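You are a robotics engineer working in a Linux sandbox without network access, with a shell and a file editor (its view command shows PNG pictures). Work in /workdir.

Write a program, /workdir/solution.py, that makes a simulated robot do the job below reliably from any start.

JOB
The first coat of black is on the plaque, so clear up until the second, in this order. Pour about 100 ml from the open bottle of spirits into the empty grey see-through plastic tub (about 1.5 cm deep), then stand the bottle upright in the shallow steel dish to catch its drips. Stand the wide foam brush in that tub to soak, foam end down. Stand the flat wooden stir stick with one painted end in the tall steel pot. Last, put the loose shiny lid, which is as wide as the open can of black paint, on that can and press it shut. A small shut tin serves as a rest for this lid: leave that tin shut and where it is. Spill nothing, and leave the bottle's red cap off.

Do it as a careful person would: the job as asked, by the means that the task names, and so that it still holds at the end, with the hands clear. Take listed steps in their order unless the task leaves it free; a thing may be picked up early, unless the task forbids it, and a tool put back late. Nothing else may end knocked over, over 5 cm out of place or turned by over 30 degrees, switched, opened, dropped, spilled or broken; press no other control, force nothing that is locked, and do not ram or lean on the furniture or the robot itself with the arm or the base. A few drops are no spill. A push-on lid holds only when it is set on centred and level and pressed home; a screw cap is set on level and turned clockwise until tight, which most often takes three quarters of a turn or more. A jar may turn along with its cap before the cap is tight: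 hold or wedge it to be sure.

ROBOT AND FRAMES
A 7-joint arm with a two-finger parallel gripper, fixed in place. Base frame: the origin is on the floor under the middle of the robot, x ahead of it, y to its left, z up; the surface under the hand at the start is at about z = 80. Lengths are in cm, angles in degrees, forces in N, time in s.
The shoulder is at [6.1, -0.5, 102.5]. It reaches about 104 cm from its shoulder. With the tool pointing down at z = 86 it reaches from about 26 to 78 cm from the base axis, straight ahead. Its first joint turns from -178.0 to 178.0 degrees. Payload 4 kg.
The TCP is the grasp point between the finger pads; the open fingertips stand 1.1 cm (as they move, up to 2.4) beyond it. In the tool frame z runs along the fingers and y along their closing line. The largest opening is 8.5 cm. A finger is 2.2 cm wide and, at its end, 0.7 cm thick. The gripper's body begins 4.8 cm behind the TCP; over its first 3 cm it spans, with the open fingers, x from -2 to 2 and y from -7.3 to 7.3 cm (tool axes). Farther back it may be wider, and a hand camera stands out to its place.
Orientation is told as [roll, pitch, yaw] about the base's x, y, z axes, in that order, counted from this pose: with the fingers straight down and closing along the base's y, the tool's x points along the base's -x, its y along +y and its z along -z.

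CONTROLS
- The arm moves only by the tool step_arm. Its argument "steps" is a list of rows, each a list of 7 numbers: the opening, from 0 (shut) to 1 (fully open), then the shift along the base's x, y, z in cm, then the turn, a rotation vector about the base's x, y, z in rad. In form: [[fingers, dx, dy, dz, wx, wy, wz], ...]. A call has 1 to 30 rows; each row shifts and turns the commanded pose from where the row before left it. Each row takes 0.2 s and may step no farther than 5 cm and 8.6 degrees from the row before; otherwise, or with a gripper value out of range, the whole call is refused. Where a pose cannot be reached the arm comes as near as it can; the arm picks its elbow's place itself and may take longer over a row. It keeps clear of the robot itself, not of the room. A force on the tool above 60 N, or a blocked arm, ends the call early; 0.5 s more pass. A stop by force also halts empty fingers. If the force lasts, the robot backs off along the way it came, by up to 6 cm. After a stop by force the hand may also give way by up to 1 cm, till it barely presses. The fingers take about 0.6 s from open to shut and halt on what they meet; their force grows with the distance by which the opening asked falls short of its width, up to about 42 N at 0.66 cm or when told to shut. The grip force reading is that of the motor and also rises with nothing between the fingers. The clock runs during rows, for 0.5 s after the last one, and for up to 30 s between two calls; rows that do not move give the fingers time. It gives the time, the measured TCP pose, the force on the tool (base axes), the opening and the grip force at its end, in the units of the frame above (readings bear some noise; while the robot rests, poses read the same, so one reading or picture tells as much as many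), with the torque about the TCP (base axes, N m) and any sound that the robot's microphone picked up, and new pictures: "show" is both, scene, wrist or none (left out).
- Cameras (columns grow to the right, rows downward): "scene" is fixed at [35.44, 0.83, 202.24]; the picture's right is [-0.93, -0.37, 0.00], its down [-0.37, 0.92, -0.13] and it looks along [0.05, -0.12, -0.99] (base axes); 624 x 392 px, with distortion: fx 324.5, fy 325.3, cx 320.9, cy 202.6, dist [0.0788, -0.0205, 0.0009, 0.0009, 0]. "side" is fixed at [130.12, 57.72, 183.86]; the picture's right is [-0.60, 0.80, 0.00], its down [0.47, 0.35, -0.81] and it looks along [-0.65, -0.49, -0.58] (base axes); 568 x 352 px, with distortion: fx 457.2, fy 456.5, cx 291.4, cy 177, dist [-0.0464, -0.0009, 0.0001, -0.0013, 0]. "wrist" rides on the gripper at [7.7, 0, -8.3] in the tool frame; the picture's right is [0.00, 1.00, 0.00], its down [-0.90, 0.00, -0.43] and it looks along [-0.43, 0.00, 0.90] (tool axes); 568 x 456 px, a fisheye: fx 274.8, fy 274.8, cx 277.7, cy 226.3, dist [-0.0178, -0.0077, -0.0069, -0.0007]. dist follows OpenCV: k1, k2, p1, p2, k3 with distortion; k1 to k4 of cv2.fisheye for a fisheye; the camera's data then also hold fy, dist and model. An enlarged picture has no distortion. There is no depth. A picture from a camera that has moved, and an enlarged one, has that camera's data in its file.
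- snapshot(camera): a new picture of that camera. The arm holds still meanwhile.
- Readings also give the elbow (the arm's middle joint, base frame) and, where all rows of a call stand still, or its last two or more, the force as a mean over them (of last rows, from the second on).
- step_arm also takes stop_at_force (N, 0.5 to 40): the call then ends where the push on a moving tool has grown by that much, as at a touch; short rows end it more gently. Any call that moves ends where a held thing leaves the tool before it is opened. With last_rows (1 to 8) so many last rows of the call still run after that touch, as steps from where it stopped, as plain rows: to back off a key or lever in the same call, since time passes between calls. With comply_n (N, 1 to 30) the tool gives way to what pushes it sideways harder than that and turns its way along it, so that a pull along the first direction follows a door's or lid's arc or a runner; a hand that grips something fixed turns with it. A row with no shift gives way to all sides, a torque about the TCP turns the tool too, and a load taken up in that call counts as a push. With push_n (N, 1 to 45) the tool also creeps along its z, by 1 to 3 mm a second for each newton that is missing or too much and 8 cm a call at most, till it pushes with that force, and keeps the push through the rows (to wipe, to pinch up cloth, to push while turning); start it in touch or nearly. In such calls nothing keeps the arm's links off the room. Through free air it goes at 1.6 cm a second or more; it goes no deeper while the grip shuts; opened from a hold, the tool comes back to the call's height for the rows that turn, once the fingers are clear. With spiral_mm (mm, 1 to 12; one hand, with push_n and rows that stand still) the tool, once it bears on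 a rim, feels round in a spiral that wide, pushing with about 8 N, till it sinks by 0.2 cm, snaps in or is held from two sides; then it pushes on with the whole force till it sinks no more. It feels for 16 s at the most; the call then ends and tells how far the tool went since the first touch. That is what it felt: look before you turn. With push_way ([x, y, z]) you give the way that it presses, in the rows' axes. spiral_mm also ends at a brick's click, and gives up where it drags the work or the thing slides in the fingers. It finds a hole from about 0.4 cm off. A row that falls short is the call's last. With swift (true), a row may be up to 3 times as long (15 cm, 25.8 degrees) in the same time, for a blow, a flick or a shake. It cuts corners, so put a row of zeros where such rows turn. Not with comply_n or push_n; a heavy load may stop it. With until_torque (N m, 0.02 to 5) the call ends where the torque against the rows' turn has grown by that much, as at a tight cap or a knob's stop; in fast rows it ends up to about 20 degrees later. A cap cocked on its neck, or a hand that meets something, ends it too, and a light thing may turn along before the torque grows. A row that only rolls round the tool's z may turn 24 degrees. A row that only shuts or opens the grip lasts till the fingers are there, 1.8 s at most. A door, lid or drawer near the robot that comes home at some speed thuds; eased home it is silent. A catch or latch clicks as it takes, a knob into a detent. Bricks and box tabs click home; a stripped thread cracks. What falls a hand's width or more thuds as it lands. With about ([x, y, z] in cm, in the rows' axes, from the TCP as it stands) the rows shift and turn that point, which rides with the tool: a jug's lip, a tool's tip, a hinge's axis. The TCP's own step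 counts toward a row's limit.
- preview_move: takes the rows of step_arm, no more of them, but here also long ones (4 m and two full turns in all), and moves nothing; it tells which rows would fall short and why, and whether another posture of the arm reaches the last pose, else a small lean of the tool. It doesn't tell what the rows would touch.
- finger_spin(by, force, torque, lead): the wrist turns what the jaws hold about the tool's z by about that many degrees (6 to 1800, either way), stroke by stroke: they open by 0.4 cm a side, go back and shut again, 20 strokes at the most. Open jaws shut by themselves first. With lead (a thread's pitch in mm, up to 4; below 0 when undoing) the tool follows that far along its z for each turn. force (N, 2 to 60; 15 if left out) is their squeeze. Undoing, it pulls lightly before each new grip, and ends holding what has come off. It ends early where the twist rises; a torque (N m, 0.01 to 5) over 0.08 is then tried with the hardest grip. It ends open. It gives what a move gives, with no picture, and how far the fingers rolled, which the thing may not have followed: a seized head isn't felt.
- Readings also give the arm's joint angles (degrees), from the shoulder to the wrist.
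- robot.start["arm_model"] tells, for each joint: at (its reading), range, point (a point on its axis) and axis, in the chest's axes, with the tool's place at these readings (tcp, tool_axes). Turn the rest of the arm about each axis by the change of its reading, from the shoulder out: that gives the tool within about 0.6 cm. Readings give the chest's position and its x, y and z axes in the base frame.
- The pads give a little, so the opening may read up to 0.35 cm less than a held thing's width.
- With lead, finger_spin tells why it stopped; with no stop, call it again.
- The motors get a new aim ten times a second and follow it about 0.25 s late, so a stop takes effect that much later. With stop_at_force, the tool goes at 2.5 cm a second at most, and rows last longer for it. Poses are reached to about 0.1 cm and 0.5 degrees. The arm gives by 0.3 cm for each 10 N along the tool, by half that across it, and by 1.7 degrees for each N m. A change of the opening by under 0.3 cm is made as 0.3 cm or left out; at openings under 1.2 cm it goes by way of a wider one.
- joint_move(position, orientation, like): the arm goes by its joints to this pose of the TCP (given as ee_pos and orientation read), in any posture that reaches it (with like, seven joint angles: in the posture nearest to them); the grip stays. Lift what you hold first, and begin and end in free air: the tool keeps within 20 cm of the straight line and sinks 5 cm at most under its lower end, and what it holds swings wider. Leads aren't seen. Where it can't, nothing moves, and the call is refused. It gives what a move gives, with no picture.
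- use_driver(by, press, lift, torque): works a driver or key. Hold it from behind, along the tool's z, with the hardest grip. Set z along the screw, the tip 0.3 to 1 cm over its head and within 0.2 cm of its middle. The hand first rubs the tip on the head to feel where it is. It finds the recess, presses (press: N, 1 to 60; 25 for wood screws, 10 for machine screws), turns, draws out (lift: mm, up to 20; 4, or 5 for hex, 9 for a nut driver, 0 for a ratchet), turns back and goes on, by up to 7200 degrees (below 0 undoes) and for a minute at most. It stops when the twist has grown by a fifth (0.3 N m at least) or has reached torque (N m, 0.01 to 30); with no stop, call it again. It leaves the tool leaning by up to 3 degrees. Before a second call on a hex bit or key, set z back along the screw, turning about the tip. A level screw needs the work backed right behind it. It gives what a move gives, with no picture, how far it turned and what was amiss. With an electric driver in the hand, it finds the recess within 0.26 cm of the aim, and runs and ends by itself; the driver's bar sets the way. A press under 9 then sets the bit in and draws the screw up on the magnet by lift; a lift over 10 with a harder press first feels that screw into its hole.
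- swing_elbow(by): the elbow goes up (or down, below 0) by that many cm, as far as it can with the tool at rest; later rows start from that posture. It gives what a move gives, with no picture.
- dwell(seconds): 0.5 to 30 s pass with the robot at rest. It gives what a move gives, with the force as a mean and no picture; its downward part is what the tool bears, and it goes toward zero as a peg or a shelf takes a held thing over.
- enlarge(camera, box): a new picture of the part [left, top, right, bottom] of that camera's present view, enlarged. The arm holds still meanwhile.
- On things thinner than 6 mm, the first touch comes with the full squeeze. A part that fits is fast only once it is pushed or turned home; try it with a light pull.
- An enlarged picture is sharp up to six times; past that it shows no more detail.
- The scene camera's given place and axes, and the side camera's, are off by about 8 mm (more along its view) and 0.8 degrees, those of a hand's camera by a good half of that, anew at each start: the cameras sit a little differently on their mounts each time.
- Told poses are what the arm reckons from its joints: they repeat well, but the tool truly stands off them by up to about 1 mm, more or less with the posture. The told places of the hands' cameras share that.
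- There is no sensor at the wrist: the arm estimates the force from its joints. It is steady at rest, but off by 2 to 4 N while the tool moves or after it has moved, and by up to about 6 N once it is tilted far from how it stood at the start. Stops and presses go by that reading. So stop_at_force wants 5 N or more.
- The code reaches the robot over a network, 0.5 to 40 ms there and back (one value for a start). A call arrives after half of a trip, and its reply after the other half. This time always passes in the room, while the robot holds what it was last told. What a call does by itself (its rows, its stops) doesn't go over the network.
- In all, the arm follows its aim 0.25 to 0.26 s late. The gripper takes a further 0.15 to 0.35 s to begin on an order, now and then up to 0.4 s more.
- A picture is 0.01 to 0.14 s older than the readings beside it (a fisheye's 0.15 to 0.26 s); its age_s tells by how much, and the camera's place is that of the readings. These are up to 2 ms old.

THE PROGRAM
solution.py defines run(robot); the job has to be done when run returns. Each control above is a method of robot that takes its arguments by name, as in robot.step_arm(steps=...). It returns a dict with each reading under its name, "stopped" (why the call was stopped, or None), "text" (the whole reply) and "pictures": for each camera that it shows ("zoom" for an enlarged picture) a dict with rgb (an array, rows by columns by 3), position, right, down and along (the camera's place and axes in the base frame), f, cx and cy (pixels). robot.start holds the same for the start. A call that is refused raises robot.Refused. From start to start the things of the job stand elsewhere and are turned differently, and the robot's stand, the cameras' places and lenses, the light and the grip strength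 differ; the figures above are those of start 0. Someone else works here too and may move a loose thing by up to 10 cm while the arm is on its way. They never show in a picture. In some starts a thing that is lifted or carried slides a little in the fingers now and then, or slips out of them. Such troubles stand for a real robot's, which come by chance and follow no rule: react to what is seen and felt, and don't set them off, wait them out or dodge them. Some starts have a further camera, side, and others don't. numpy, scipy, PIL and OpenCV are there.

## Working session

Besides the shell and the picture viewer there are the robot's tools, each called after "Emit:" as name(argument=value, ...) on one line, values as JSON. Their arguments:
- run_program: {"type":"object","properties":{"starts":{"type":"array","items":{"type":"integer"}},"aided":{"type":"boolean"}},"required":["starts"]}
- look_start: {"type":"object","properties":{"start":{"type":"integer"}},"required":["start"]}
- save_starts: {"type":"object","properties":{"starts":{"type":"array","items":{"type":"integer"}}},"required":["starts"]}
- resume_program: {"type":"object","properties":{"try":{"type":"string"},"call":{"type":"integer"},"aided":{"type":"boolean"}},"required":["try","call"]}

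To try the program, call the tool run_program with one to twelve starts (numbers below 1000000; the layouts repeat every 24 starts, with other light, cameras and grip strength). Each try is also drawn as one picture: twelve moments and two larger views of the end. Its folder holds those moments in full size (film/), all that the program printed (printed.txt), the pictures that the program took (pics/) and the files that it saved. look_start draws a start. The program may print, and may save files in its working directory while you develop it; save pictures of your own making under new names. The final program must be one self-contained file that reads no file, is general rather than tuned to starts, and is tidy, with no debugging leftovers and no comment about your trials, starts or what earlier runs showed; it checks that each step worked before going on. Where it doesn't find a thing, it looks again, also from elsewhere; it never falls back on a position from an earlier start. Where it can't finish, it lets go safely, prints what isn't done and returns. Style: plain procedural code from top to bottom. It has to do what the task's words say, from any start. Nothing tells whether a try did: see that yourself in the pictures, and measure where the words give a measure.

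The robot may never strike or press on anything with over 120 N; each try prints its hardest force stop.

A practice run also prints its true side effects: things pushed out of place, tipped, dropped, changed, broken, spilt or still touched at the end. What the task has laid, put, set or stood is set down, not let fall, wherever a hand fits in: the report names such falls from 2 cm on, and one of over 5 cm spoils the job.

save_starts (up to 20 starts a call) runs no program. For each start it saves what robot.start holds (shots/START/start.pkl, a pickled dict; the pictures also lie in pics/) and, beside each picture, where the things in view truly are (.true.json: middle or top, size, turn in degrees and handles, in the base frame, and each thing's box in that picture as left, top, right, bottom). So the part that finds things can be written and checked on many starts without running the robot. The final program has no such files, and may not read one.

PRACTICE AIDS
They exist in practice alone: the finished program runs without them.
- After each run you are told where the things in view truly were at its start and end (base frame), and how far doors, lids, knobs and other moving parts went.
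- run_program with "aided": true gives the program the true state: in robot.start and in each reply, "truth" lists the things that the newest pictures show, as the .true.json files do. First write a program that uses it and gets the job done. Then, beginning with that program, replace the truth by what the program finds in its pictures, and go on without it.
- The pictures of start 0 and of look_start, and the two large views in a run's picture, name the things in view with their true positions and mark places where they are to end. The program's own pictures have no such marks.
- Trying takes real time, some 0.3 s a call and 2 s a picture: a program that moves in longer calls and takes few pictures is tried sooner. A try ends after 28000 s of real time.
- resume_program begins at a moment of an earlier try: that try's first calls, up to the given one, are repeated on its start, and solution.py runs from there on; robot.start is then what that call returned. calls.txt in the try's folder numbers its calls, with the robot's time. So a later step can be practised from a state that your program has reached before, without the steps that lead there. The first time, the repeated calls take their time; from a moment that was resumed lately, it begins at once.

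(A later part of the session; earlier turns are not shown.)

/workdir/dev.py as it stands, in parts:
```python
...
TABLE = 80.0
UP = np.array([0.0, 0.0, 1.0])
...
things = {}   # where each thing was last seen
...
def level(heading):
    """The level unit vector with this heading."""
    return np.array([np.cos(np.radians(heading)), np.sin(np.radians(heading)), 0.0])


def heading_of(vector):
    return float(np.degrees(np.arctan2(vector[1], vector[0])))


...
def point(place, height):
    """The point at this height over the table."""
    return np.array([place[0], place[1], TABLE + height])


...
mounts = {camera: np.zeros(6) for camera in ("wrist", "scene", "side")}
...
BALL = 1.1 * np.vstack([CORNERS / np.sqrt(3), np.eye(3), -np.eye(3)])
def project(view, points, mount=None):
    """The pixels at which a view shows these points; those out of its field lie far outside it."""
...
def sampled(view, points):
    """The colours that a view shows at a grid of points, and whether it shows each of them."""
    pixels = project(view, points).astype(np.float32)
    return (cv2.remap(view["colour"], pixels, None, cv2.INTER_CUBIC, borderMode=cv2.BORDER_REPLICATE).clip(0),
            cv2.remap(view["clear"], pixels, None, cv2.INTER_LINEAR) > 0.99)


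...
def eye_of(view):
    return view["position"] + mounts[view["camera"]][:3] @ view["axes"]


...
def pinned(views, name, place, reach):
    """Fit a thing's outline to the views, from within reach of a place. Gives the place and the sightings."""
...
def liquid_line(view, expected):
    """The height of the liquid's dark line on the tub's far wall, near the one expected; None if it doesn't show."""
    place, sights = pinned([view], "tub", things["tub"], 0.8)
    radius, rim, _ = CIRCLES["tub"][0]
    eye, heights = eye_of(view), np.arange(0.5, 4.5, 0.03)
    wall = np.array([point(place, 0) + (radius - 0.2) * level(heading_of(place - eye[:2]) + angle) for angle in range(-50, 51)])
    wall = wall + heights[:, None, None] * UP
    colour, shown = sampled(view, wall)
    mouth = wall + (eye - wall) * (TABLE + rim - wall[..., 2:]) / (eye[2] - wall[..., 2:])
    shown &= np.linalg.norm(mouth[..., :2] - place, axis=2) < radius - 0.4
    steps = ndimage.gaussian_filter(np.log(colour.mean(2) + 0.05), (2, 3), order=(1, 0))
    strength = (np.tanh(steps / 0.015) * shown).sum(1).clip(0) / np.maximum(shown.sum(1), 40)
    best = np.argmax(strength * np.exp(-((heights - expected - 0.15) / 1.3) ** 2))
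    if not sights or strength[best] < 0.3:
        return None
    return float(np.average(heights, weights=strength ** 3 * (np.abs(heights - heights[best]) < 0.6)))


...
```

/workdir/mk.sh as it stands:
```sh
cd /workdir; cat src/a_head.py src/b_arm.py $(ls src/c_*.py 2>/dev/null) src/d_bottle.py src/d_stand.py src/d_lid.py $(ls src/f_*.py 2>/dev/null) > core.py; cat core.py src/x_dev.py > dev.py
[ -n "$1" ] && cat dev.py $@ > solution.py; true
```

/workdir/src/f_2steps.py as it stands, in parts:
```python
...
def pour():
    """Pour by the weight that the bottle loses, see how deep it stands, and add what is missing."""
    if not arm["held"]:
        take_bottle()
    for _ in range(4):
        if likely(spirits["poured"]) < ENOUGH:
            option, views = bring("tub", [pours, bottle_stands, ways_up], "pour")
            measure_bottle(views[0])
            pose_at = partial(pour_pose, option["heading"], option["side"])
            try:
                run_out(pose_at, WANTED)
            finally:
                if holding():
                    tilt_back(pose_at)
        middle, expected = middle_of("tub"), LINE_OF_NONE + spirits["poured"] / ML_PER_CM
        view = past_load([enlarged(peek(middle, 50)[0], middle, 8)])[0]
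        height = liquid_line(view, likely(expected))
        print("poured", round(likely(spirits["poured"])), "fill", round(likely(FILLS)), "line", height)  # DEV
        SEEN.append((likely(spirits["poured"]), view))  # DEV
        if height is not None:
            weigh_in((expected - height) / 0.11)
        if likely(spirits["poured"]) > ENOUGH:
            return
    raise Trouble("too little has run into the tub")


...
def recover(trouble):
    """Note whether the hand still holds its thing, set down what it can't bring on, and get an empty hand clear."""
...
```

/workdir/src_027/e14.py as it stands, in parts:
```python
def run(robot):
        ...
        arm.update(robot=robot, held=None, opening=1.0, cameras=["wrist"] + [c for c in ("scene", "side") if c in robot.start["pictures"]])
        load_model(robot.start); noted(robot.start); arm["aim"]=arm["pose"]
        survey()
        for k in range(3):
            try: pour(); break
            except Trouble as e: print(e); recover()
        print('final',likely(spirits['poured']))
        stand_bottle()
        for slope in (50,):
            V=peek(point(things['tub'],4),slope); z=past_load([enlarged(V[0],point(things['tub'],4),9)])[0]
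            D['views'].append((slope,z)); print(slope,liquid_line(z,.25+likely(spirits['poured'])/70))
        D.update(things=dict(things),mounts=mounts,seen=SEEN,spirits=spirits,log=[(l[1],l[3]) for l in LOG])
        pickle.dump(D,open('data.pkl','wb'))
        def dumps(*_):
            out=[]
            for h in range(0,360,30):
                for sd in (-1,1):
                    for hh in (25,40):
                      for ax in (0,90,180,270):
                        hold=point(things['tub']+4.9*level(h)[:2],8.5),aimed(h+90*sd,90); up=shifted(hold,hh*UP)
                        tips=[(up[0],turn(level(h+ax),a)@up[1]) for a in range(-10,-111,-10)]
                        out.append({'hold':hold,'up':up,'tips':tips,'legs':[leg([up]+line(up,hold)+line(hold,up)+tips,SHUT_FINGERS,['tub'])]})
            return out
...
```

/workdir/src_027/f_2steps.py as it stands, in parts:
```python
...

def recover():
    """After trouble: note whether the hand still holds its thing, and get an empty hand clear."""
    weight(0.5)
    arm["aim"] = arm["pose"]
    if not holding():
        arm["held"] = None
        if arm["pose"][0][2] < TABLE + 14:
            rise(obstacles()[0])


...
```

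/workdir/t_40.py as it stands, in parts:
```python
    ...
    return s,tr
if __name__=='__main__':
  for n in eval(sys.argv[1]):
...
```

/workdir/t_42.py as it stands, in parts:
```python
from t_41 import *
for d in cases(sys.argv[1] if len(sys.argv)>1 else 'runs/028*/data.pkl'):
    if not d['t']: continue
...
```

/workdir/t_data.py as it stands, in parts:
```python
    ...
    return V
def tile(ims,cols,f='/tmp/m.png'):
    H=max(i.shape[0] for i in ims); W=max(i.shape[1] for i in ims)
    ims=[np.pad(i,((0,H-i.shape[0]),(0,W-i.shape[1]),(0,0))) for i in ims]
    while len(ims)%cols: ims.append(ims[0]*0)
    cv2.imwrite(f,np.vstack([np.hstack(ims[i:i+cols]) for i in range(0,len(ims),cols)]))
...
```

View /workdir/runs/030_start71/film.png

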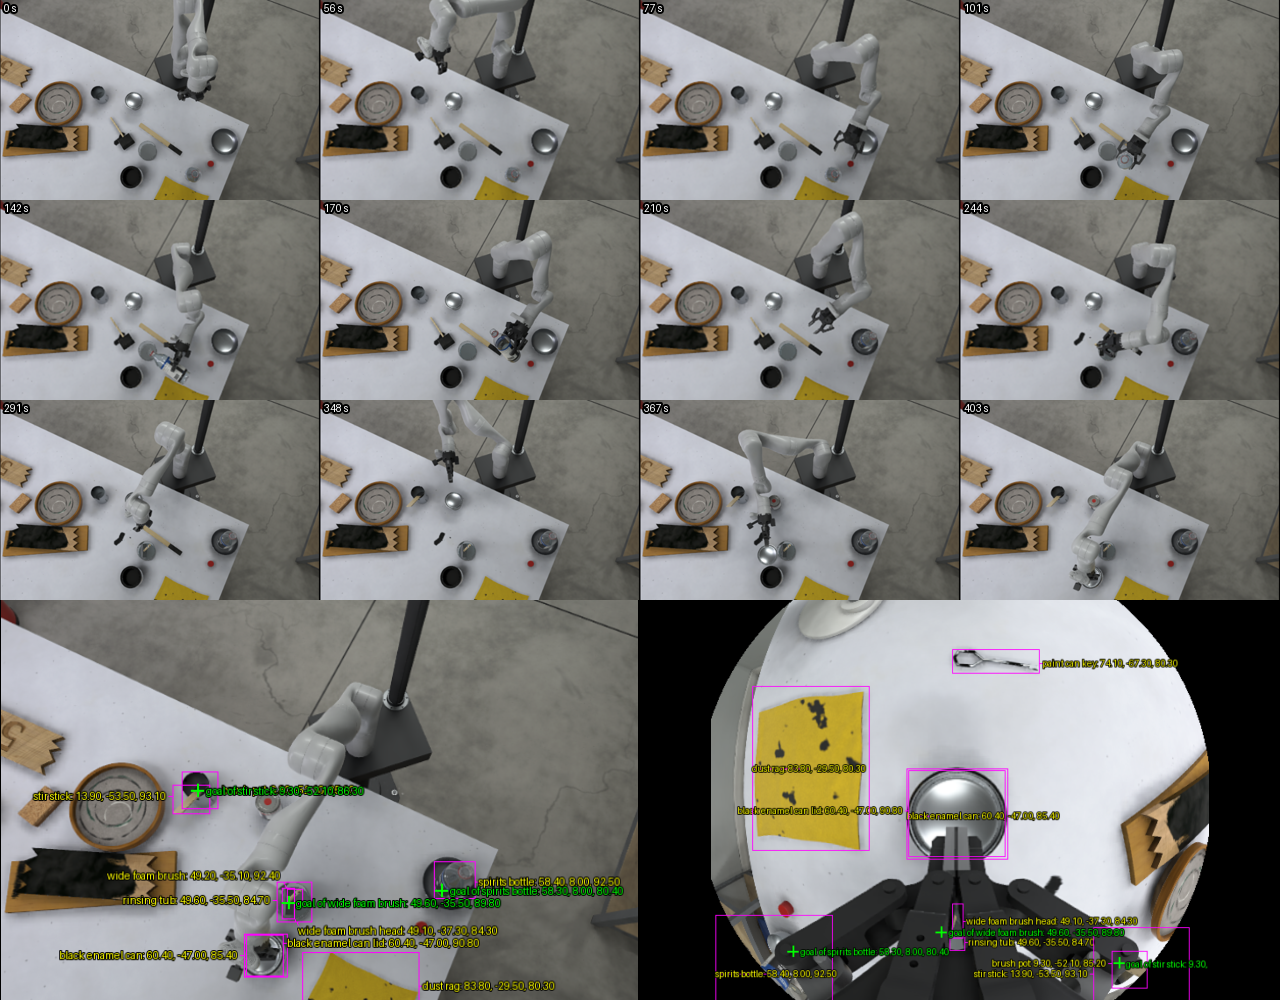

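```bash
cd /workdir && cat > t_50.py <<'E'
import sys,glob,pickle
import dev
from dev import *
def load(d):
    D=pickle.load(open(d+'/data.pkl','rb')); things.clear(); things.update(D['things']); mounts.update(D['mounts'])
    return [(a,dict(v,colour=np.asarray(v['rgb'],np.float32)/v['white'])) for a,v in D['seen']],D
if __name__=='__main__':
    ims=[]
    for d in sys.argv[1:]:
        S,D=load(d)
        for a,v in S[-3:]:
            place,sights=pinned([v],'tub',things['tub'],.8)
            P=point(place,4.5); u,w=project(v,P); h=np.abs(project(v,P+7*BALL)-[u,w]).max()*.85; size=300
            M=np.array([[size/2/h,0,size/2-u*size/2/h],[0,size/2/h,size/2-w*size/2/h]])
            im=cv2.warpAffine(v['rgb'][:,:,::-1].copy(),M,(size,size),flags=cv2.INTER_AREA)
            cv2.putText(im,f"{d[-2:]} {a if isinstance(a,str) else 'hand'} {liquid_line(v,1.8) or 0:.2f} {np.round(place-things['tub'],2)}",(2,12),0,.45,(0,0,255)); ims.append(im)
    while len(ims)%6: ims.append(ims[0]*0)
    cv2.imwrite('/tmp/m.png',np.vstack([np.hstack(ims[i:i+6]) for i in range(0,len(ims),6)]))
E
python t_50.py runs/030_start{48,53,54,55,67,69,70,71}; grep "pour\b\|poured" runs/030_start70/out.txt | grep -v plan | awk 'NR%2==0 || /poured/' | sed 's/  */ /g' | cut -c1-90
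```

```text
 pour 75.0 74.8 111.9 [ 1.63 1.95 -3.59] [ 1. 2. 390.]
 pour 75.0 74.8 114.0 [ 1.62 1.94 -3.58] [ 0. 0. 378.]
 pour 78.0 77.7 117.0 [ 0.83 1.46 -3.13] [ 1. 2. 372.]
 pour 78.0 77.7 119.1 [ 0.84 1.48 -3.12] [ 1. 1. 357.]
 pour 80.0 80.0 122.2 [ 0.83 1.79 -3.94] [ 0. 1. 325.]
 pour 80.0 80.0 124.2 [ 0.82 1.8 -3.95] [ 0. 0. 316.]
 pour 82.0 81.8 127.2 [ 0.91 1.25 -3.53] [ 0. 0. 290.]
 pour 82.0 81.8 129.3 [ 0.92 1.25 -3.54] [ 0. 0. 287.]
 pour 84.0 83.7 132.4 [ 0.46 2.22 -4.68] [ 0. 0. 259.]
 pour 84.0 83.7 134.4 [ 0.43 2.21 -4.7 ] [ 0. 0. 255.]
 pour 86.0 86.0 137.5 [ 1.09 1.22 -4.91] [ 1. 2. 233.]
 pour 86.0 86.0 139.5 [ 1.1 1.22 -4.9 ] [ 1. 1. 228.]
 pour 88.0 87.9 142.6 [ 1.03 2.45 -4.86] [ 22. 37. 326.]
 pour 88.0 87.9 144.7 [ 1.01 2.44 -4.77] [ 39. 27. 339.]
 pour 88.0 87.9 146.7 [ 1.03 2.45 -4.73] [ 46. 17. 337.]
 pour 89.7 89.4 149.8 [ 1.36 1.83 -4.39] [ 69. 42. 337.]
 pour 89.7 89.4 151.8 [ 1.36 1.82 -4.26] [ 84. 28. 338.]
 pour 89.7 89.4 153.9 [ 1.36 1.84 -4.21] [ 94. 18. 338.]
 pour 89.7 89.4 155.9 [ 1.37 1.86 -4.17] [100. 12. 338.]
poured 102 fill 338 line 1.2879134818882436
 pour 87.6 87.2 180.2 [ 1.16 1.65 -4.69] [ 79. 0. 314.]
 pour 87.6 87.2 182.2 [ 1.15 1.66 -4.68] [ 79. 0. 314.]
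 pour 88.9 88.4 185.3 [ 0.8 2.08 -4.71] [ 79. 0. 314.]
 pour 88.9 88.4 187.3 [ 0.77 2.08 -4.7 ] [ 79. 0. 314.]
 pour 90.1 89.9 190.4 [ 0.7 1.74 -3.36] [ 83. 22. 314.]
 pour 90.1 89.8 192.4 [ 0.69 1.73 -3.32] [ 89. 13. 313.]
 pour 90.6 90.4 195.5 [ 0.69 1.88 -3.43] [ 97. 20. 313.]
poured 102 fill 313 line 1.5279731624997133
 pour 88.8 88.3 220.5 [-0.23 2.06 -3.09] [ 88. 0. 300.]
 pour 88.8 88.3 222.5 [-0.23 2.1 -3.13] [ 88. 0. 300.]
 pour 89.7 89.3 225.5 [-0.53 1.05 -3.12] [ 88. 0. 300.]
 pour 89.7 89.3 227.6 [-0.53 1.04 -3.12] [ 88. 0. 300.]
 pour 90.7 90.4 230.6 [ 0.43 2.28 -3.33] [ 91. 15. 300.]
 pour 90.7 90.4 232.7 [ 0.46 2.27 -3.25] [ 96. 10. 300.]
 pour 90.7 90.4 234.7 [ 0.43 2.25 -3.2 ] [100. 7. 300.]
poured 102 fill 300 line 1.7996144608573967
```

View /tmp/m.png

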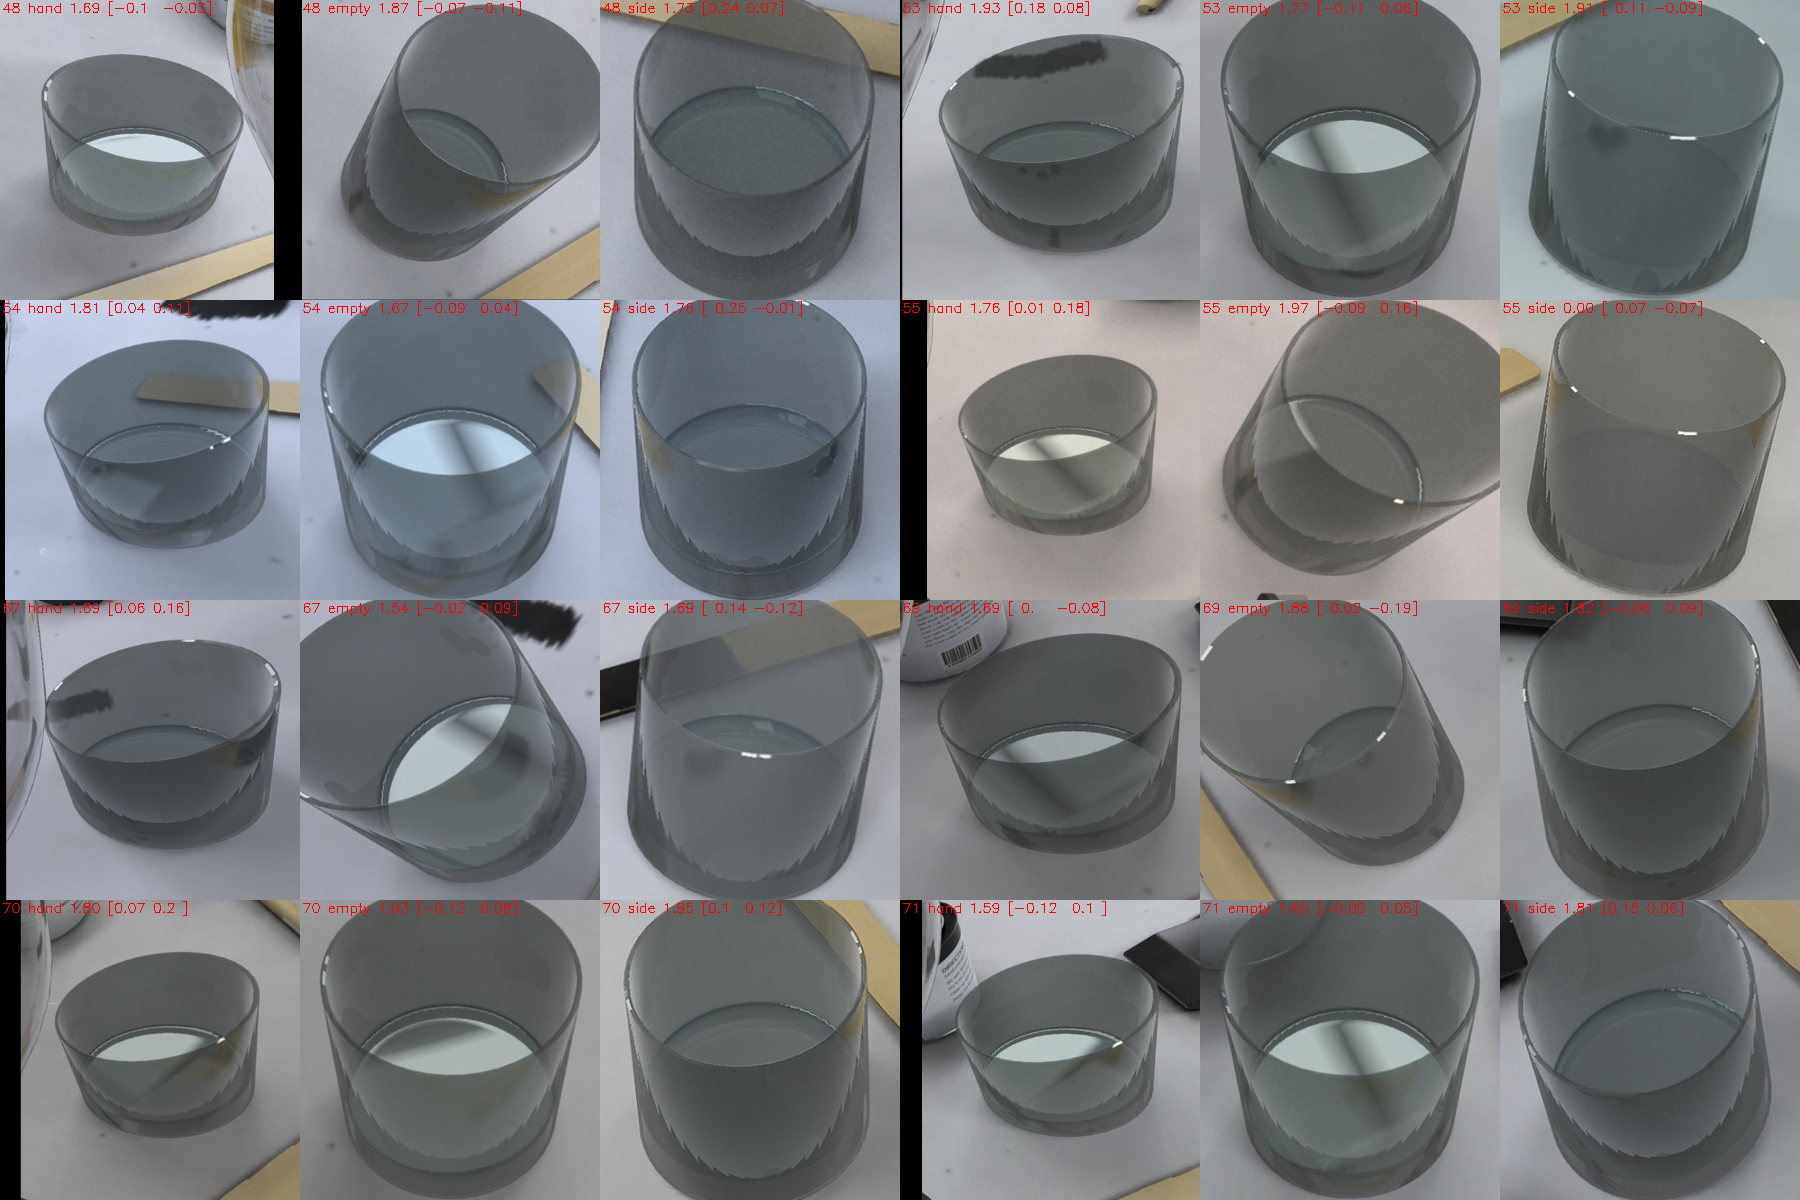

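```bash
cd /workdir && cat > t_51.py <<'E'
from t_50 import *
def wallmap(view,place,radius,heights):
    eye=eye_of(view)
    wall = np.array([point(place, 0) + radius * level(heading_of(place - eye[:2]) + angle) for angle in range(-50, 51)])
    wall = wall + heights[:, None, None] * UP
    colour, shown = sampled(view, wall)
    mouth = wall + (eye - wall) * (TABLE + 9.5 - wall[..., 2:]) / (eye[2] - wall[..., 2:])
    return colour, shown, np.linalg.norm(mouth[..., :2] - place, axis=2)
if __name__=='__main__':
  ims=[]
  for d in sys.argv[1:]:
    S,D=load(d)
    for a,v in S[-3:]:
        place,sights=pinned([v],'tub',things['tub'],.8)
        c1,_,_=wallmap(v,place,5.0,np.arange(8.8,10.3,.02)); c2,_,_=wallmap(v,place,4.8,np.arange(.6,2.8,.02))
        c1=c1*.8; c2=c2/np.median(c2[-10:])*.55
        c1[35,:8]=[1,0,0]; c2[60,:8]=[1,0,0]
        im=(np.vstack([c2,c1])[::-1,:,::-1].clip(0,1)*255).astype(np.uint8); im=cv2.resize(im,None,fx=1.9,fy=1.5)
        cv2.putText(im,f"{d[-2:]} {a if isinstance(a,str) else 'hand'}",(2,12),0,.45,(0,0,255)); ims.append(im)
  while len(ims)%9: ims.append(ims[0]*0)
  cv2.imwrite('/tmp/m.png',np.vstack([np.hstack(ims[i:i+9]) for i in range(0,len(ims),9)]))
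E
python t_51.py runs/030_start*
```

```text
(no output)
```

View /tmp/m.png

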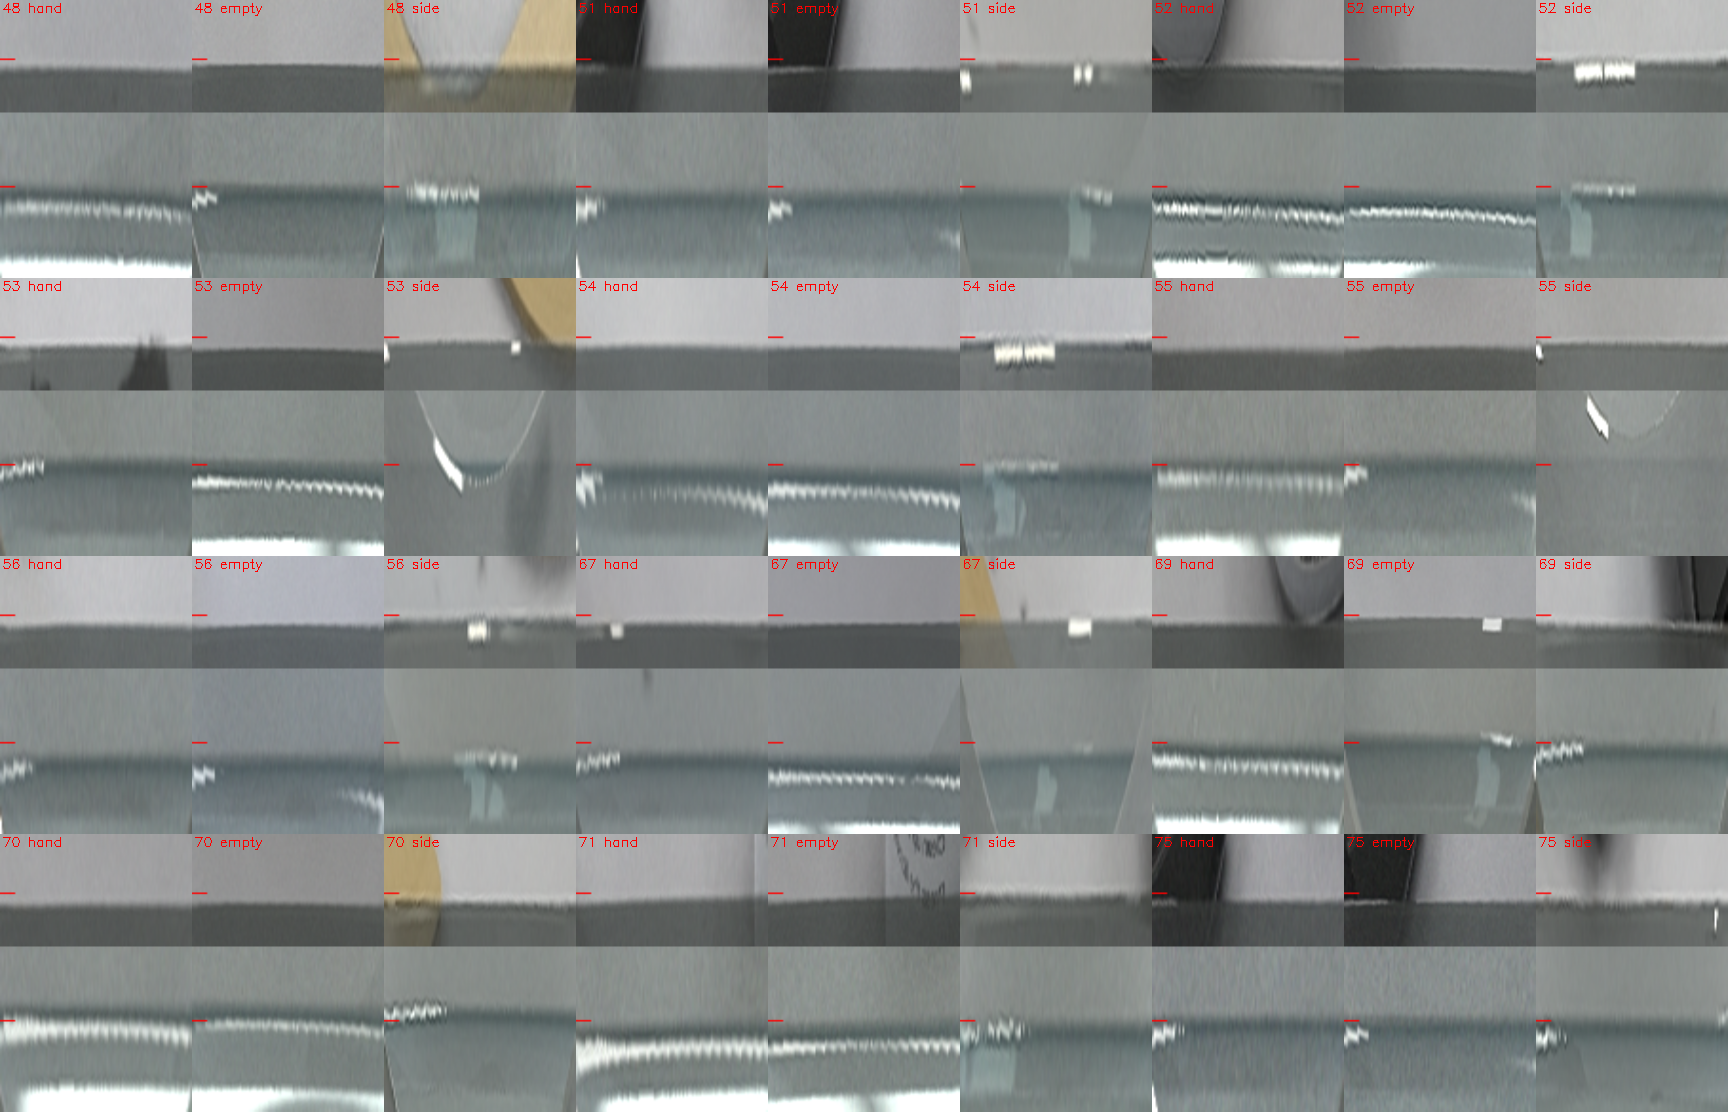

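```bash
cd /workdir && cat > t_52.py <<'E'
from t_51 import *
def line2(view,expected,dbg=False):
    place, sights = pinned([view], "tub", things["tub"], 0.8)
    heights=np.arange(.5,4.5,.03)
    colour,shown,m=wallmap(view,place,4.8,heights); shown&=m<4.57
    steps = ndimage.gaussian_filter(np.log(colour[...,0] + 0.05), (2.5, 3), order=(1, 0))
    strength = (np.tanh(steps / 0.02) * shown).sum(1).clip(0) / np.maximum(shown.sum(1), 40)
    best = np.argmax(strength * np.exp(-((heights - expected - 0.15) / 1.3) ** 2))
    peaks=(strength==ndimage.maximum_filter(strength,5))&(strength>.2)&(np.abs(heights-heights[best])<.8)
    if not peaks.any(): return None,[]
    top=heights[peaks].max()
    return np.average(heights,weights=strength**2*(np.abs(heights-top)<.15)), [(round(h,2),round(s,2)) for h,s in zip(heights[peaks],strength[peaks])]
for d in sys.argv[1:]:
    S,D=load(d); print(d[-12:],end=' ')
    for a,v in S:
        h,p=line2(v,1.8); print(f"| {a if isinstance(a,str) else round(a)} {h or 0:.2f}",' '.join(f'{x:.1f}:{y:.2f}' for x,y in p),end=' ')
    print()
E
python t_52.py runs/030_start*; ls runs/023*/data.pkl; cat runs/023_start60/out.txt | tail -4
```

```text
/030_start48 | 103 1.81 1.3:0.82 1.8:0.95 | empty 1.84 1.9:0.95 | side 1.67 1.7:0.94 
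/030_start51 | 104 1.76 1.8:0.89 | empty 1.74 1.7:0.93 | side 1.68 1.7:0.92 
/030_start52 | 103 1.74 1.0:0.23 1.4:0.77 1.7:0.98 | empty 1.72 1.3:0.74 1.7:0.97 | side 1.71 1.7:0.97 
/030_start53 | 102 1.92 1.8:0.69 1.9:0.78 | empty 1.84 1.4:0.86 1.8:0.97 | side 1.91 1.9:0.42 
/030_start54 | 102 1.66 1.1:0.77 1.7:0.89 | 102 1.82 1.3:0.49 1.8:0.92 | empty 1.76 1.3:0.84 1.7:0.96 | side 1.73 1.7:0.98 
/030_start55 | 103 1.92 1.5:0.84 1.9:0.90 | empty 1.93 1.9:0.93 | side 0.00  
/030_start56 | 102 1.66 1.7:0.89 | empty 1.62 1.6:0.96 | side 1.53 1.5:0.96 
/030_start67 | 102 1.71 1.6:0.75 1.7:0.65 | empty 1.63 1.2:0.85 1.6:0.97 | side 1.65 1.6:0.96 
/030_start69 | 102 1.81 1.4:0.90 1.8:0.96 | empty 1.84 1.8:0.96 | side 1.85 1.7:0.79 1.9:0.63 
/030_start70 | 102 1.53 1.0:0.99 1.5:0.94 | 102 1.76 1.2:0.99 1.7:0.93 | 102 2.04 1.6:0.99 2.0:0.94 | empty 2.03 1.6:0.79 2.0:0.96 | side 2.02 1.9:0.93 2.1:0.48 
/030_start71 | 103 1.79 1.2:0.97 1.8:0.95 | empty 1.78 1.4:0.94 1.8:0.96 | side 1.86 1.7:0.74 1.9:0.60 
/030_start75 | 103 1.88 1.9:0.95 | empty 1.85 1.9:0.97 | side 1.82 1.8:0.98 
runs/023_start60/data.pkl
runs/023_start61/data.pkl
runs/023_start64/data.pkl
runs/023_start65/data.pkl
runs/023_start66/data.pkl
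runs/023_start67/data.pkl
  File "solution.py", line 278, in plan
    raise Trouble(f"no clear way to {what}")
<run_path>.Trouble: no clear way to dump
```

```bash
cd /workdir && grep -l "023" t_*.py; grep -h "023" t_*.py | cut -c1-250; python - <<'E'
def sub(f,a,b):
    s=open(f).read(); assert s.count(a)==1,(f,a); open(f,'w').write(s.replace(a,b))
f='src/c_5held.py'
s=open(f).read(); a=s.index('    steps = ndimage.gaussian_filter(np.log(colour.mean')
s=s[:a]+'''    steps = ndimage.gaussian_filter(np.log(colour[..., 0] + 0.05), (2.5, 3), order=(1, 0))
    strength = (np.tanh(steps / 0.02) * shown).sum(1).clip(0) / np.maximum(shown.sum(1), 40)
    best = heights[np.argmax(strength * np.exp(-((heights - expected) / 1.3) ** 2))]
    edges = (strength == ndimage.maximum_filter(strength, 5)) & (strength > 0.4) & (np.abs(heights - best) < 0.8)
    if not sights or not edges.any():
        return None
    topmost = heights[edges].max()   # glints make further edges under it
    return float(np.average(heights, weights=strength ** 2 * (np.abs(heights - topmost) < 0.15)))
'''
open(f,'w').write(s)
E
sh mk.sh; python - <<'E'
import pickle,glob
from dev import *
for d in sorted(glob.glob('runs/023*')):
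    D=pickle.load(open(d+'/data.pkl','rb')); things.update(D['things']); mounts.update(D['mounts'])
    print(d,[(a,liquid_line(v,1.8)) for a,v in D['views']+D['seen']])
E
```

```text
runs/023_start60 [(50, 1.6472102583860913), (101.98216916749146, 1.7027290961884716)]
runs/023_start61 [(50, 1.739284720620618), (102.6486167033894, None)]
runs/023_start64 [(50, 1.8385216687462878), (102.2450931823848, 1.9508176706586684)]
runs/023_start65 [(50, 1.6048955244993193), (101.65775490372793, 1.8622514059061435)]
runs/023_start66 [(50, 1.7964083746981387), (102.6859370764785, 1.6417231600203193)]
runs/023_start67 [(50, 2.0227207770578777), (100.91287527145072, 2.0222624336280863)]
```

```bash
cd /workdir && sed -i 's|weigh_in((expected - height) / 0.11)|weigh_in((expected - height) / 0.07)|' src/f_2steps.py && python - <<'E'
s=open('src/e14.py').read()
s=s.replace('recover()','recover(e)')
a=s.index('        for slope in'); b=s.index('        def dumps')
s=s[:a]+s[b:]
open('src/e14.py','w').write(s)
E
sh mk.sh src/e14.py
```

```text
(no output)
```

Emit:
run_program(starts=[105,106,107,109,110,111,112,113,114,116], aided=true)

```text
start 105: the program ran to its end; ended at 234 s after 155 calls; force stops 0; side effects: rinse jar tipped; spilled 95 ml or g; rinse jar was pushed out of place; rinse jar is still touched; something was spilt; picture: runs/031_start105/film.png
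truly, at the start (base frame, cm): spirits bottle middle [60.8, -28.0, 92.1], turned -126.0 degrees; rinsing tub middle [48.1, -38.2, 84.7], turned -46.0 degrees; dish top [40.4, -2.3, 80.4], turned 102.0 degrees; wide foam brush middle [33.1, -50.4, 80.8], turned 33.0 degrees; stir stick middle [48.8, -18.8, 80.2], turned 52.0 degrees; brush pot middle [-0.4, -35.7, 85.2], turned -108.0 degrees; black enamel can middle [53.8, -52.7, 85.4], turned 109.0 degrees; black enamel can lid middle [23.3, -30.4, 87.9], turned -135.0 degrees; small enamel tin middle [23.3, -30.4, 83.5], turned -135.0 degrees
truly, at the end (base frame, cm): spirits bottle middle [40.4, -2.2, 92.5], turned -110.0 degrees; rinsing tub middle [51.4, -35.9, 114.9], turned -64.0 degrees; dish top [40.4, -2.3, 80.4], turned 102.0 degrees; wide foam brush middle [33.1, -50.4, 80.8], turned 33.0 degrees; stir stick middle [48.8, -18.8, 80.2], turned 52.0 degrees; brush pot middle [-0.4, -35.7, 85.2], turned -108.0 degrees; black enamel can middle [53.8, -52.7, 85.4], turned 109.0 degrees; black enamel can lid middle [23.3, -30.4, 87.9], turned -135.0 degrees; wide foam brush head middle [40.1, -45.8, 81.2]; small enamel tin middle [23.3, -30.4, 83.5], turned -135.0 degrees
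truly, parts that move: desk fan vanes turns from 0 (shut) to 180 (open) degrees: 0 at the start, 0 to 0 on the way, 0 at the end

start 106: the program ran to its end; ended at 242 s after 166 calls; force stops 0; side effects: rinse jar tipped; spilled 88 ml or g; spilled 14 ml, which were soaked up; rinse jar was pushed out of place; rinse jar is still touched; something was spilt; picture: runs/031_start106/film.png
truly, at the start (base frame, cm): spirits bottle middle [59.4, 39.5, 92.1], turned -84.0 degrees; rinsing tub middle [66.9, 20.0, 84.7], turned -85.0 degrees; dish top [25.8, 48.5, 80.4], turned -4.0 degrees; wide foam brush middle [59.4, -8.3, 80.8], turned -20.0 degrees; stir stick middle [49.3, 17.9, 80.2], turned 103.0 degrees; brush pot middle [34.8, -39.3, 85.2], turned -34.0 degrees; black enamel can middle [76.2, 0.8, 85.4], turned 80.0 degrees; black enamel can lid middle [38.0, -5.0, 87.9], turned -90.0 degrees; lid middle [50.0, 50.0, 81.1], turned -90.0 degrees; small enamel tin middle [38.0, -5.0, 83.5], turned -90.0 degrees
truly, at the end (base frame, cm): spirits bottle middle [26.0, 48.5, 92.5], turned 23.0 degrees; rinsing tub middle [68.4, 16.8, 114.8], turned 174.0 degrees; wide foam brush middle [59.4, -8.3, 80.8], turned -20.0 degrees; stir stick middle [49.3, 17.9, 80.2], turned 103.0 degrees; brush pot middle [34.8, -39.3, 85.2], turned -34.0 degrees; black enamel can middle [76.2, 0.8, 85.4], turned 80.0 degrees; black enamel can lid middle [38.0, -5.0, 87.9], turned -90.0 degrees; wide foam brush head middle [67.3, -11.1, 81.1]

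start 107: the program ran to its end; ended at 237 s after 158 calls; force stops 0; side effects: rinse jar tipped; spilled 99 ml or g; rinse jar was pushed out of place; rinse jar is still touched; something was spilt; picture: runs/031_start107/film.png
truly, at the start (base frame, cm): spirits bottle middle [63.9, -15.2, 92.1], turned 78.0 degrees; rinsing tub middle [50.0, -34.1, 84.7], turned -94.0 degrees; dish top [42.5, 5.6, 80.4], turned -31.0 degrees; wide foam brush middle [28.1, -44.4, 80.8], turned -169.0 degrees; stir stick middle [45.3, -19.8, 80.2], turned -135.0 degrees; brush pot middle [4.0, -31.0, 85.2], turned 35.0 degrees; black enamel can middle [57.9, -60.3, 85.4], turned 123.0 degrees; black enamel can lid middle [23.3, -30.4, 87.9], turned -135.0 degrees; small enamel tin middle [23.3, -30.4, 83.5], turned -135.0 degrees; wide foam brush head middle [19.9, -46.0, 81.1]
truly, at the end (base frame, cm): spirits bottle middle [42.7, 5.4, 92.5], turned 84.0 degrees; rinsing tub middle [53.0, -32.2, 114.8], turned -47.0 degrees; wide foam brush middle [28.1, -44.4, 80.8], turned -169.0 degrees; stir stick middle [45.3, -19.8, 80.2], turned -135.0 degrees; brush pot middle [4.0, -31.0, 85.2], turned 35.0 degrees; black enamel can middle [57.9, -60.3, 85.4], turned 123.0 degrees; black enamel can lid middle [23.3, -30.4, 87.9], turned -135.0 degrees; small enamel tin middle [23.3, -30.4, 83.5], turned -135.0 degrees
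truly, parts that move: desk fan speed dial turns from 0 (shut) to 120 (open) degrees: 0 at the start, 0 to 0 on the way, 0 at the end; left table drawer slides from 0 (shut) to 320 (open) mm: 0 at the start, 0 to 0 on the way, 0 at the end

start 109: the program ran to its end; ended at 193 s after 143 calls; force stops 0; side effects: none; picture: runs/031_start109/film.png
truly, at the start (base frame, cm): spirits bottle middle [70.4, -11.9, 92.1], turned 44.0 degrees; rinsing tub middle [62.0, -36.7, 84.7], turned -90.0 degrees; dish top [50.1, 0.4, 80.4], turned -83.0 degrees; wide foam brush middle [42.0, -50.4, 80.8], turned -121.0 degrees; stir stick middle [48.8, -23.3, 80.2], turned -135.0 degrees; brush pot middle [16.4, -50.2, 85.2], turned 25.0 degrees; black enamel can middle [56.1, -59.0, 85.4], turned -138.0 degrees; steel parts dish middle [50.1, 0.4, 82.0], turned -83.0 degrees; lid middle [74.2, -3.5, 81.1], turned -135.0 degrees; black enamel can lid middle [26.9, -33.9, 87.9], turned -135.0 degrees
truly, at the end (base frame, cm): spirits bottle middle [50.1, 0.4, 92.5], turned 24.0 degrees; rinsing tub middle [62.0, -36.7, 84.7], turned -90.0 degrees; dish top [50.1, 0.4, 80.4], turned -83.0 degrees; wide foam brush middle [42.0, -50.4, 80.8], turned -121.0 degrees; stir stick middle [48.8, -23.3, 80.2], turned -135.0 degrees; brush pot middle [16.4, -50.2, 85.2], turned 25.0 degrees; black enamel can middle [56.1, -59.0, 85.4], turned -138.0 degrees; black enamel can lid middle [26.9, -33.9, 87.9], turned -135.0 degrees; small enamel tin middle [26.9, -33.9, 83.5], turned -135.0 degrees; steel parts dish middle [50.1, 0.4, 82.0], turned -83.0 degrees; wide foam brush head middle [37.8, -57.5, 81.1]; lid middle [74.2, -3.5, 81.1], turned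 -135.0 degrees

start 110: the program ran to its end; ended at 190 s after 137 calls; force stops 0; side effects: none; picture: runs/031_start110/film.png
truly, at the start (base frame, cm): spirits bottle middle [72.3, -20.7, 92.1], turned 38.0 degrees; rinsing tub middle [64.2, -34.2, 84.7], turned 36.0 degrees; dish top [59.9, 16.3, 80.4], turned -134.0 degrees; wide foam brush middle [38.2, -46.3, 80.8], turned 154.0 degrees; stir stick middle [51.5, -25.0, 80.2], turned -151.0 degrees; brush pot middle [11.5, -39.4, 85.2], turned 176.0 degrees; black enamel can middle [61.2, -61.1, 85.4], turned -120.0 degrees; black enamel can lid middle [26.9, -33.9, 87.9], turned -135.0 degrees; small enamel tin middle [26.9, -33.9, 83.5], turned -135.0 degrees; steel parts dish middle [59.9, 16.3, 82.0], turned -134.0 degrees
truly, at the end (base frame, cm): spirits bottle middle [60.0, 16.5, 92.5], turned 73.0 degrees; rinsing tub middle [64.2, -34.2, 84.7], turned 36.0 degrees; dish top [59.9, 16.3, 80.4], turned -134.0 degrees; wide foam brush middle [38.2, -46.3, 80.8], turned 154.0 degrees; stir stick middle [51.5, -25.0, 80.2], turned -151.0 degrees; brush pot middle [11.5, -39.4, 85.2], turned 176.0 degrees; black enamel can middle [61.2, -61.1, 85.4], turned -120.0 degrees; lid middle [74.2, -3.5, 81.1], turned -135.0 degrees; black enamel can lid middle [26.9, -33.9, 87.9], turned -135.0 degrees; small enamel tin middle [26.9, -33.9, 83.5], turned -135.0 degrees; steel parts dish middle [59.9, 16.3, 82.0], turned -134.0 degrees; wide foam brush head middle [30.7, -42.7, 81.1]; dust rag middle [90.9, -29.6, 80.3], its own corners [[89.7, -10.5, 80.3], [72.4, -29.9, 80.4], [91.8, -47.7, 80.3], [109.1, -28.3, 80.4]], 100% lying open

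start 111: the program ran to its end; ended at 221 s after 147 calls; force stops 0; side effects: rinse jar tipped; spilled 86 ml or g; rinse jar was pushed out of place; rinse jar is still touched; something was spilt; picture: runs/031_start111/film.png
truly, at the start (base frame, cm): spirits bottle middle [82.6, -8.0, 92.1], turned 179.0 degrees; rinsing tub middle [66.5, -18.8, 84.7], turned 158.0 degrees; dish top [60.7, 18.2, 80.4], turned -46.0 degrees; wide foam brush middle [44.0, -36.6, 80.8], turned 99.0 degrees; stir stick middle [48.0, -23.1, 80.2], turned -61.0 degrees; brush pot middle [5.3, -59.0, 85.2], turned -45.0 degrees; black enamel can middle [66.6, -60.2, 85.4], turned 119.0 degrees; black enamel can lid middle [30.4, -30.4, 87.9], turned -135.0 degrees; small enamel tin middle [30.4, -30.4, 83.5], turned -135.0 degrees; wide foam brush head middle [42.7, -28.4, 81.1]
truly, at the end (base frame, cm): spirits bottle middle [60.8, 18.1, 92.5], turned -171.0 degrees; rinsing tub middle [67.9, -15.6, 114.8], turned 147.0 degrees; dish top [60.7, 18.2, 80.4], turned -46.0 degrees; wide foam brush middle [44.0, -36.6, 80.8], turned 99.0 degrees; stir stick middle [48.0, -23.1, 80.2], turned -61.0 degrees; brush pot middle [5.3, -59.0, 85.2], turned -45.0 degrees; black enamel can middle [66.6, -60.2, 85.4], turned 119.0 degrees; lid middle [77.8, 0.0, 81.1], turned -135.0 degrees; wide foam brush head middle [42.7, -28.4, 81.1]; black enamel can lid middle [30.4, -30.4, 87.9], turned -135.0 degrees
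truly, parts that move: left table drawer slides from 0 (shut) to 320 (open) mm: 0 at the start, 0 to 0 on the way, 0 at the end

start 112: the program ran to its end; ended at 226 s after 151 calls; force stops 0; side effects: rinse jar tipped; spilled 97 ml or g; rinse jar was pushed out of place; rinse jar is still touched; something was spilt; picture: runs/031_start112/film.png
truly, at the start (base frame, cm): spirits bottle middle [72.6, -6.0, 92.1], turned 36.0 degrees; rinsing tub middle [59.8, -30.7, 84.7], turned -107.0 degrees; dish top [44.9, -9.8, 80.4], turned 63.0 degrees; wide foam brush middle [47.4, -42.4, 80.8], turned 125.0 degrees; stir stick middle [52.3, -19.8, 80.2], turned -135.0 degrees; brush pot middle [2.6, -38.4, 85.2], turned 179.0 degrees; black enamel can middle [63.9, -60.8, 85.4], turned -27.0 degrees; steel parts dish middle [44.9, -9.8, 82.0], turned 63.0 degrees; black enamel can lid middle [30.4, -30.4, 87.9], turned -135.0 degrees; small enamel tin middle [30.4, -30.4, 83.5], turned -135.0 degrees; wide foam brush head middle [42.7, -35.5, 81.1]; lid middle [77.8, 0.0, 81.1], turned -135.0 degrees
truly, at the end (base frame, cm): spirits bottle middle [44.9, -9.8, 92.5], turned 1.0 degrees; rinsing tub middle [61.5, -27.3, 115.0], turned 40.0 degrees; wide foam brush middle [47.4, -42.4, 80.8], turned 125.0 degrees; stir stick middle [52.3, -19.8, 80.2], turned -135.0 degrees; brush pot middle [2.6, -38.4, 85.2], turned 179.0 degrees; black enamel can middle [63.9, -60.8, 85.4], turned -27.0 degrees; wide foam brush head middle [42.7, -35.5, 81.1]; black enamel can lid middle [30.4, -30.4, 87.9], turned -135.0 degrees; steel parts dish middle [44.9, -9.8, 82.0], turned 63.0 degrees; small enamel tin middle [30.4, -30.4, 83.5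], turned -135.0 degrees

start 113: the program ran to its end; ended at 232 s after 159 calls; force stops 0; side effects: rinse jar tipped; spilled 93 ml or g; rinse jar was pushed out of place; rinse jar is still touched; something was spilt; picture: runs/031_start113/film.png
truly, at the start (base frame, cm): spirits bottle middle [68.7, -18.2, 92.1], turned -60.0 degrees; rinsing tub middle [51.6, -35.1, 84.7], turned -23.0 degrees; dish top [54.9, -1.6, 80.4], turned 131.0 degrees; wide foam brush middle [44.7, -54.4, 80.8], turned -169.0 degrees; stir stick middle [45.3, -26.9, 80.2], turned -135.0 degrees; brush pot middle [0.8, -38.7, 85.2], turned -46.0 degrees; black enamel can middle [63.4, -63.8, 85.4], turned -146.0 degrees; black enamel can lid middle [23.3, -37.5, 87.9], turned -135.0 degrees; small enamel tin middle [23.3, -37.5, 83.5], turned -135.0 degrees
truly, at the end (base frame, cm): spirits bottle middle [55.0, -1.6, 92.5], turned -62.0 degrees; rinsing tub middle [54.4, -33.0, 114.9], turned -75.0 degrees; wide foam brush middle [44.7, -54.4, 80.8], turned -169.0 degrees; stir stick middle [45.3, -26.9, 80.2], turned -135.0 degrees; brush pot middle [0.8, -38.7, 85.2], turned -46.0 degrees; black enamel can middle [63.4, -63.8, 85.4], turned -146.0 degrees; black enamel can lid middle [23.3, -37.5, 87.9], turned -135.0 degrees; small enamel tin middle [23.3, -37.5, 83.5], turned -135.0 degrees; wide foam brush head middle [36.5, -55.9, 81.1]; steel parts dish middle [54.9, -1.6, 82.0], turned 131.0 degrees

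start 114: the program ran to its end; ended at 237 s after 155 calls; force stops 0; side effects: rinse jar tipped; spilled 98 ml or g; rinse jar was pushed out of place; rinse jar is still touched; something was spilt; picture: runs/031_start114/film.png
truly, at the start (base frame, cm): spirits bottle middle [47.7, 35.7, 92.1], turned -12.0 degrees; rinsing tub middle [55.0, 1.8, 84.7], turned 178.0 degrees; dish top [26.6, 13.1, 80.4], turned 22.0 degrees; wide foam brush middle [53.7, -24.9, 80.8], turned -114.0 degrees; stir stick middle [46.0, 13.0, 80.2], turned -90.0 degrees; brush pot middle [25.4, -27.0, 85.2], turned -156.0 degrees; black enamel can middle [72.3, -10.6, 85.4], turned 168.0 degrees; black enamel can lid middle [38.0, -10.0, 87.9], turned -90.0 degrees; small enamel tin middle [38.0, -10.0, 83.5], turned -90.0 degrees
truly, at the end (base frame, cm): spirits bottle middle [26.6, 13.1, 92.5], turned -49.0 degrees; rinsing tub middle [60.0, -6.9, 110.4], turned -138.0 degrees; wide foam brush middle [53.7, -24.9, 80.8], turned -114.0 degrees; stir stick middle [46.0, 13.0, 80.2], turned -90.0 degrees; brush pot middle [25.4, -27.0, 85.2], turned -156.0 degrees; black enamel can middle [72.3, -10.6, 85.4], turned 168.0 degrees; black enamel can lid middle [38.0, -10.0, 87.9], turned -90.0 degrees; small enamel tin middle [38.0, -10.0, 83.5], turned -90.0 degrees; wide foam brush head middle [50.3, -32.5, 81.1]

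start 116: the program ran to its end; ended at 225 s after 147 calls; force stops 0; side effects: rinse jar tipped; spilled 88 ml or g; rinse jar was pushed out of place; rinse jar is still touched; something was spilt; picture: runs/031_start116/film.png
truly, at the start (base frame, cm): spirits bottle middle [62.3, 20.6, 92.1], turned 177.0 degrees; rinsing tub middle [61.6, 1.1, 84.7], turned 0.0 degrees; dish top [33.9, 33.9, 80.4], turned 135.0 degrees; wide foam brush middle [56.1, -24.8, 81.8], turned -41.0 degrees; stir stick middle [52.8, 22.3, 80.2], turned 88.0 degrees; brush pot middle [30.9, -40.2, 85.2], turned 109.0 degrees; black enamel can middle [75.7, -1.9, 85.4], turned 87.0 degrees; black enamel can lid middle [38.0, -10.0, 87.9], turned -90.0 degrees; small enamel tin middle [38.0, -10.0, 83.5], turned -90.0 degrees
truly, at the end (base frame, cm): spirits bottle middle [34.0, 33.7, 92.5], turned -62.0 degrees; rinsing tub middle [63.1, 4.4, 114.9], turned -41.0 degrees; wide foam brush middle [56.1, -24.8, 81.8], turned -41.0 degrees; stir stick middle [52.8, 22.3, 80.2], turned 88.0 degrees; brush pot middle [30.9, -40.2, 85.2], turned 109.0 degrees; black enamel can middle [75.7, -1.9, 85.4], turned 87.0 degrees; black enamel can lid middle [38.0, -10.0, 87.9], turned -90.0 degrees; small enamel tin middle [38.0, -10.0, 83.5], turned -90.0 degrees
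truly, parts that move: turntable tray turns from 0 (shut) to 360 (open) degrees: 0.1 at the start, 0.1 to 0.1 on the way, 0.1 at the end
```

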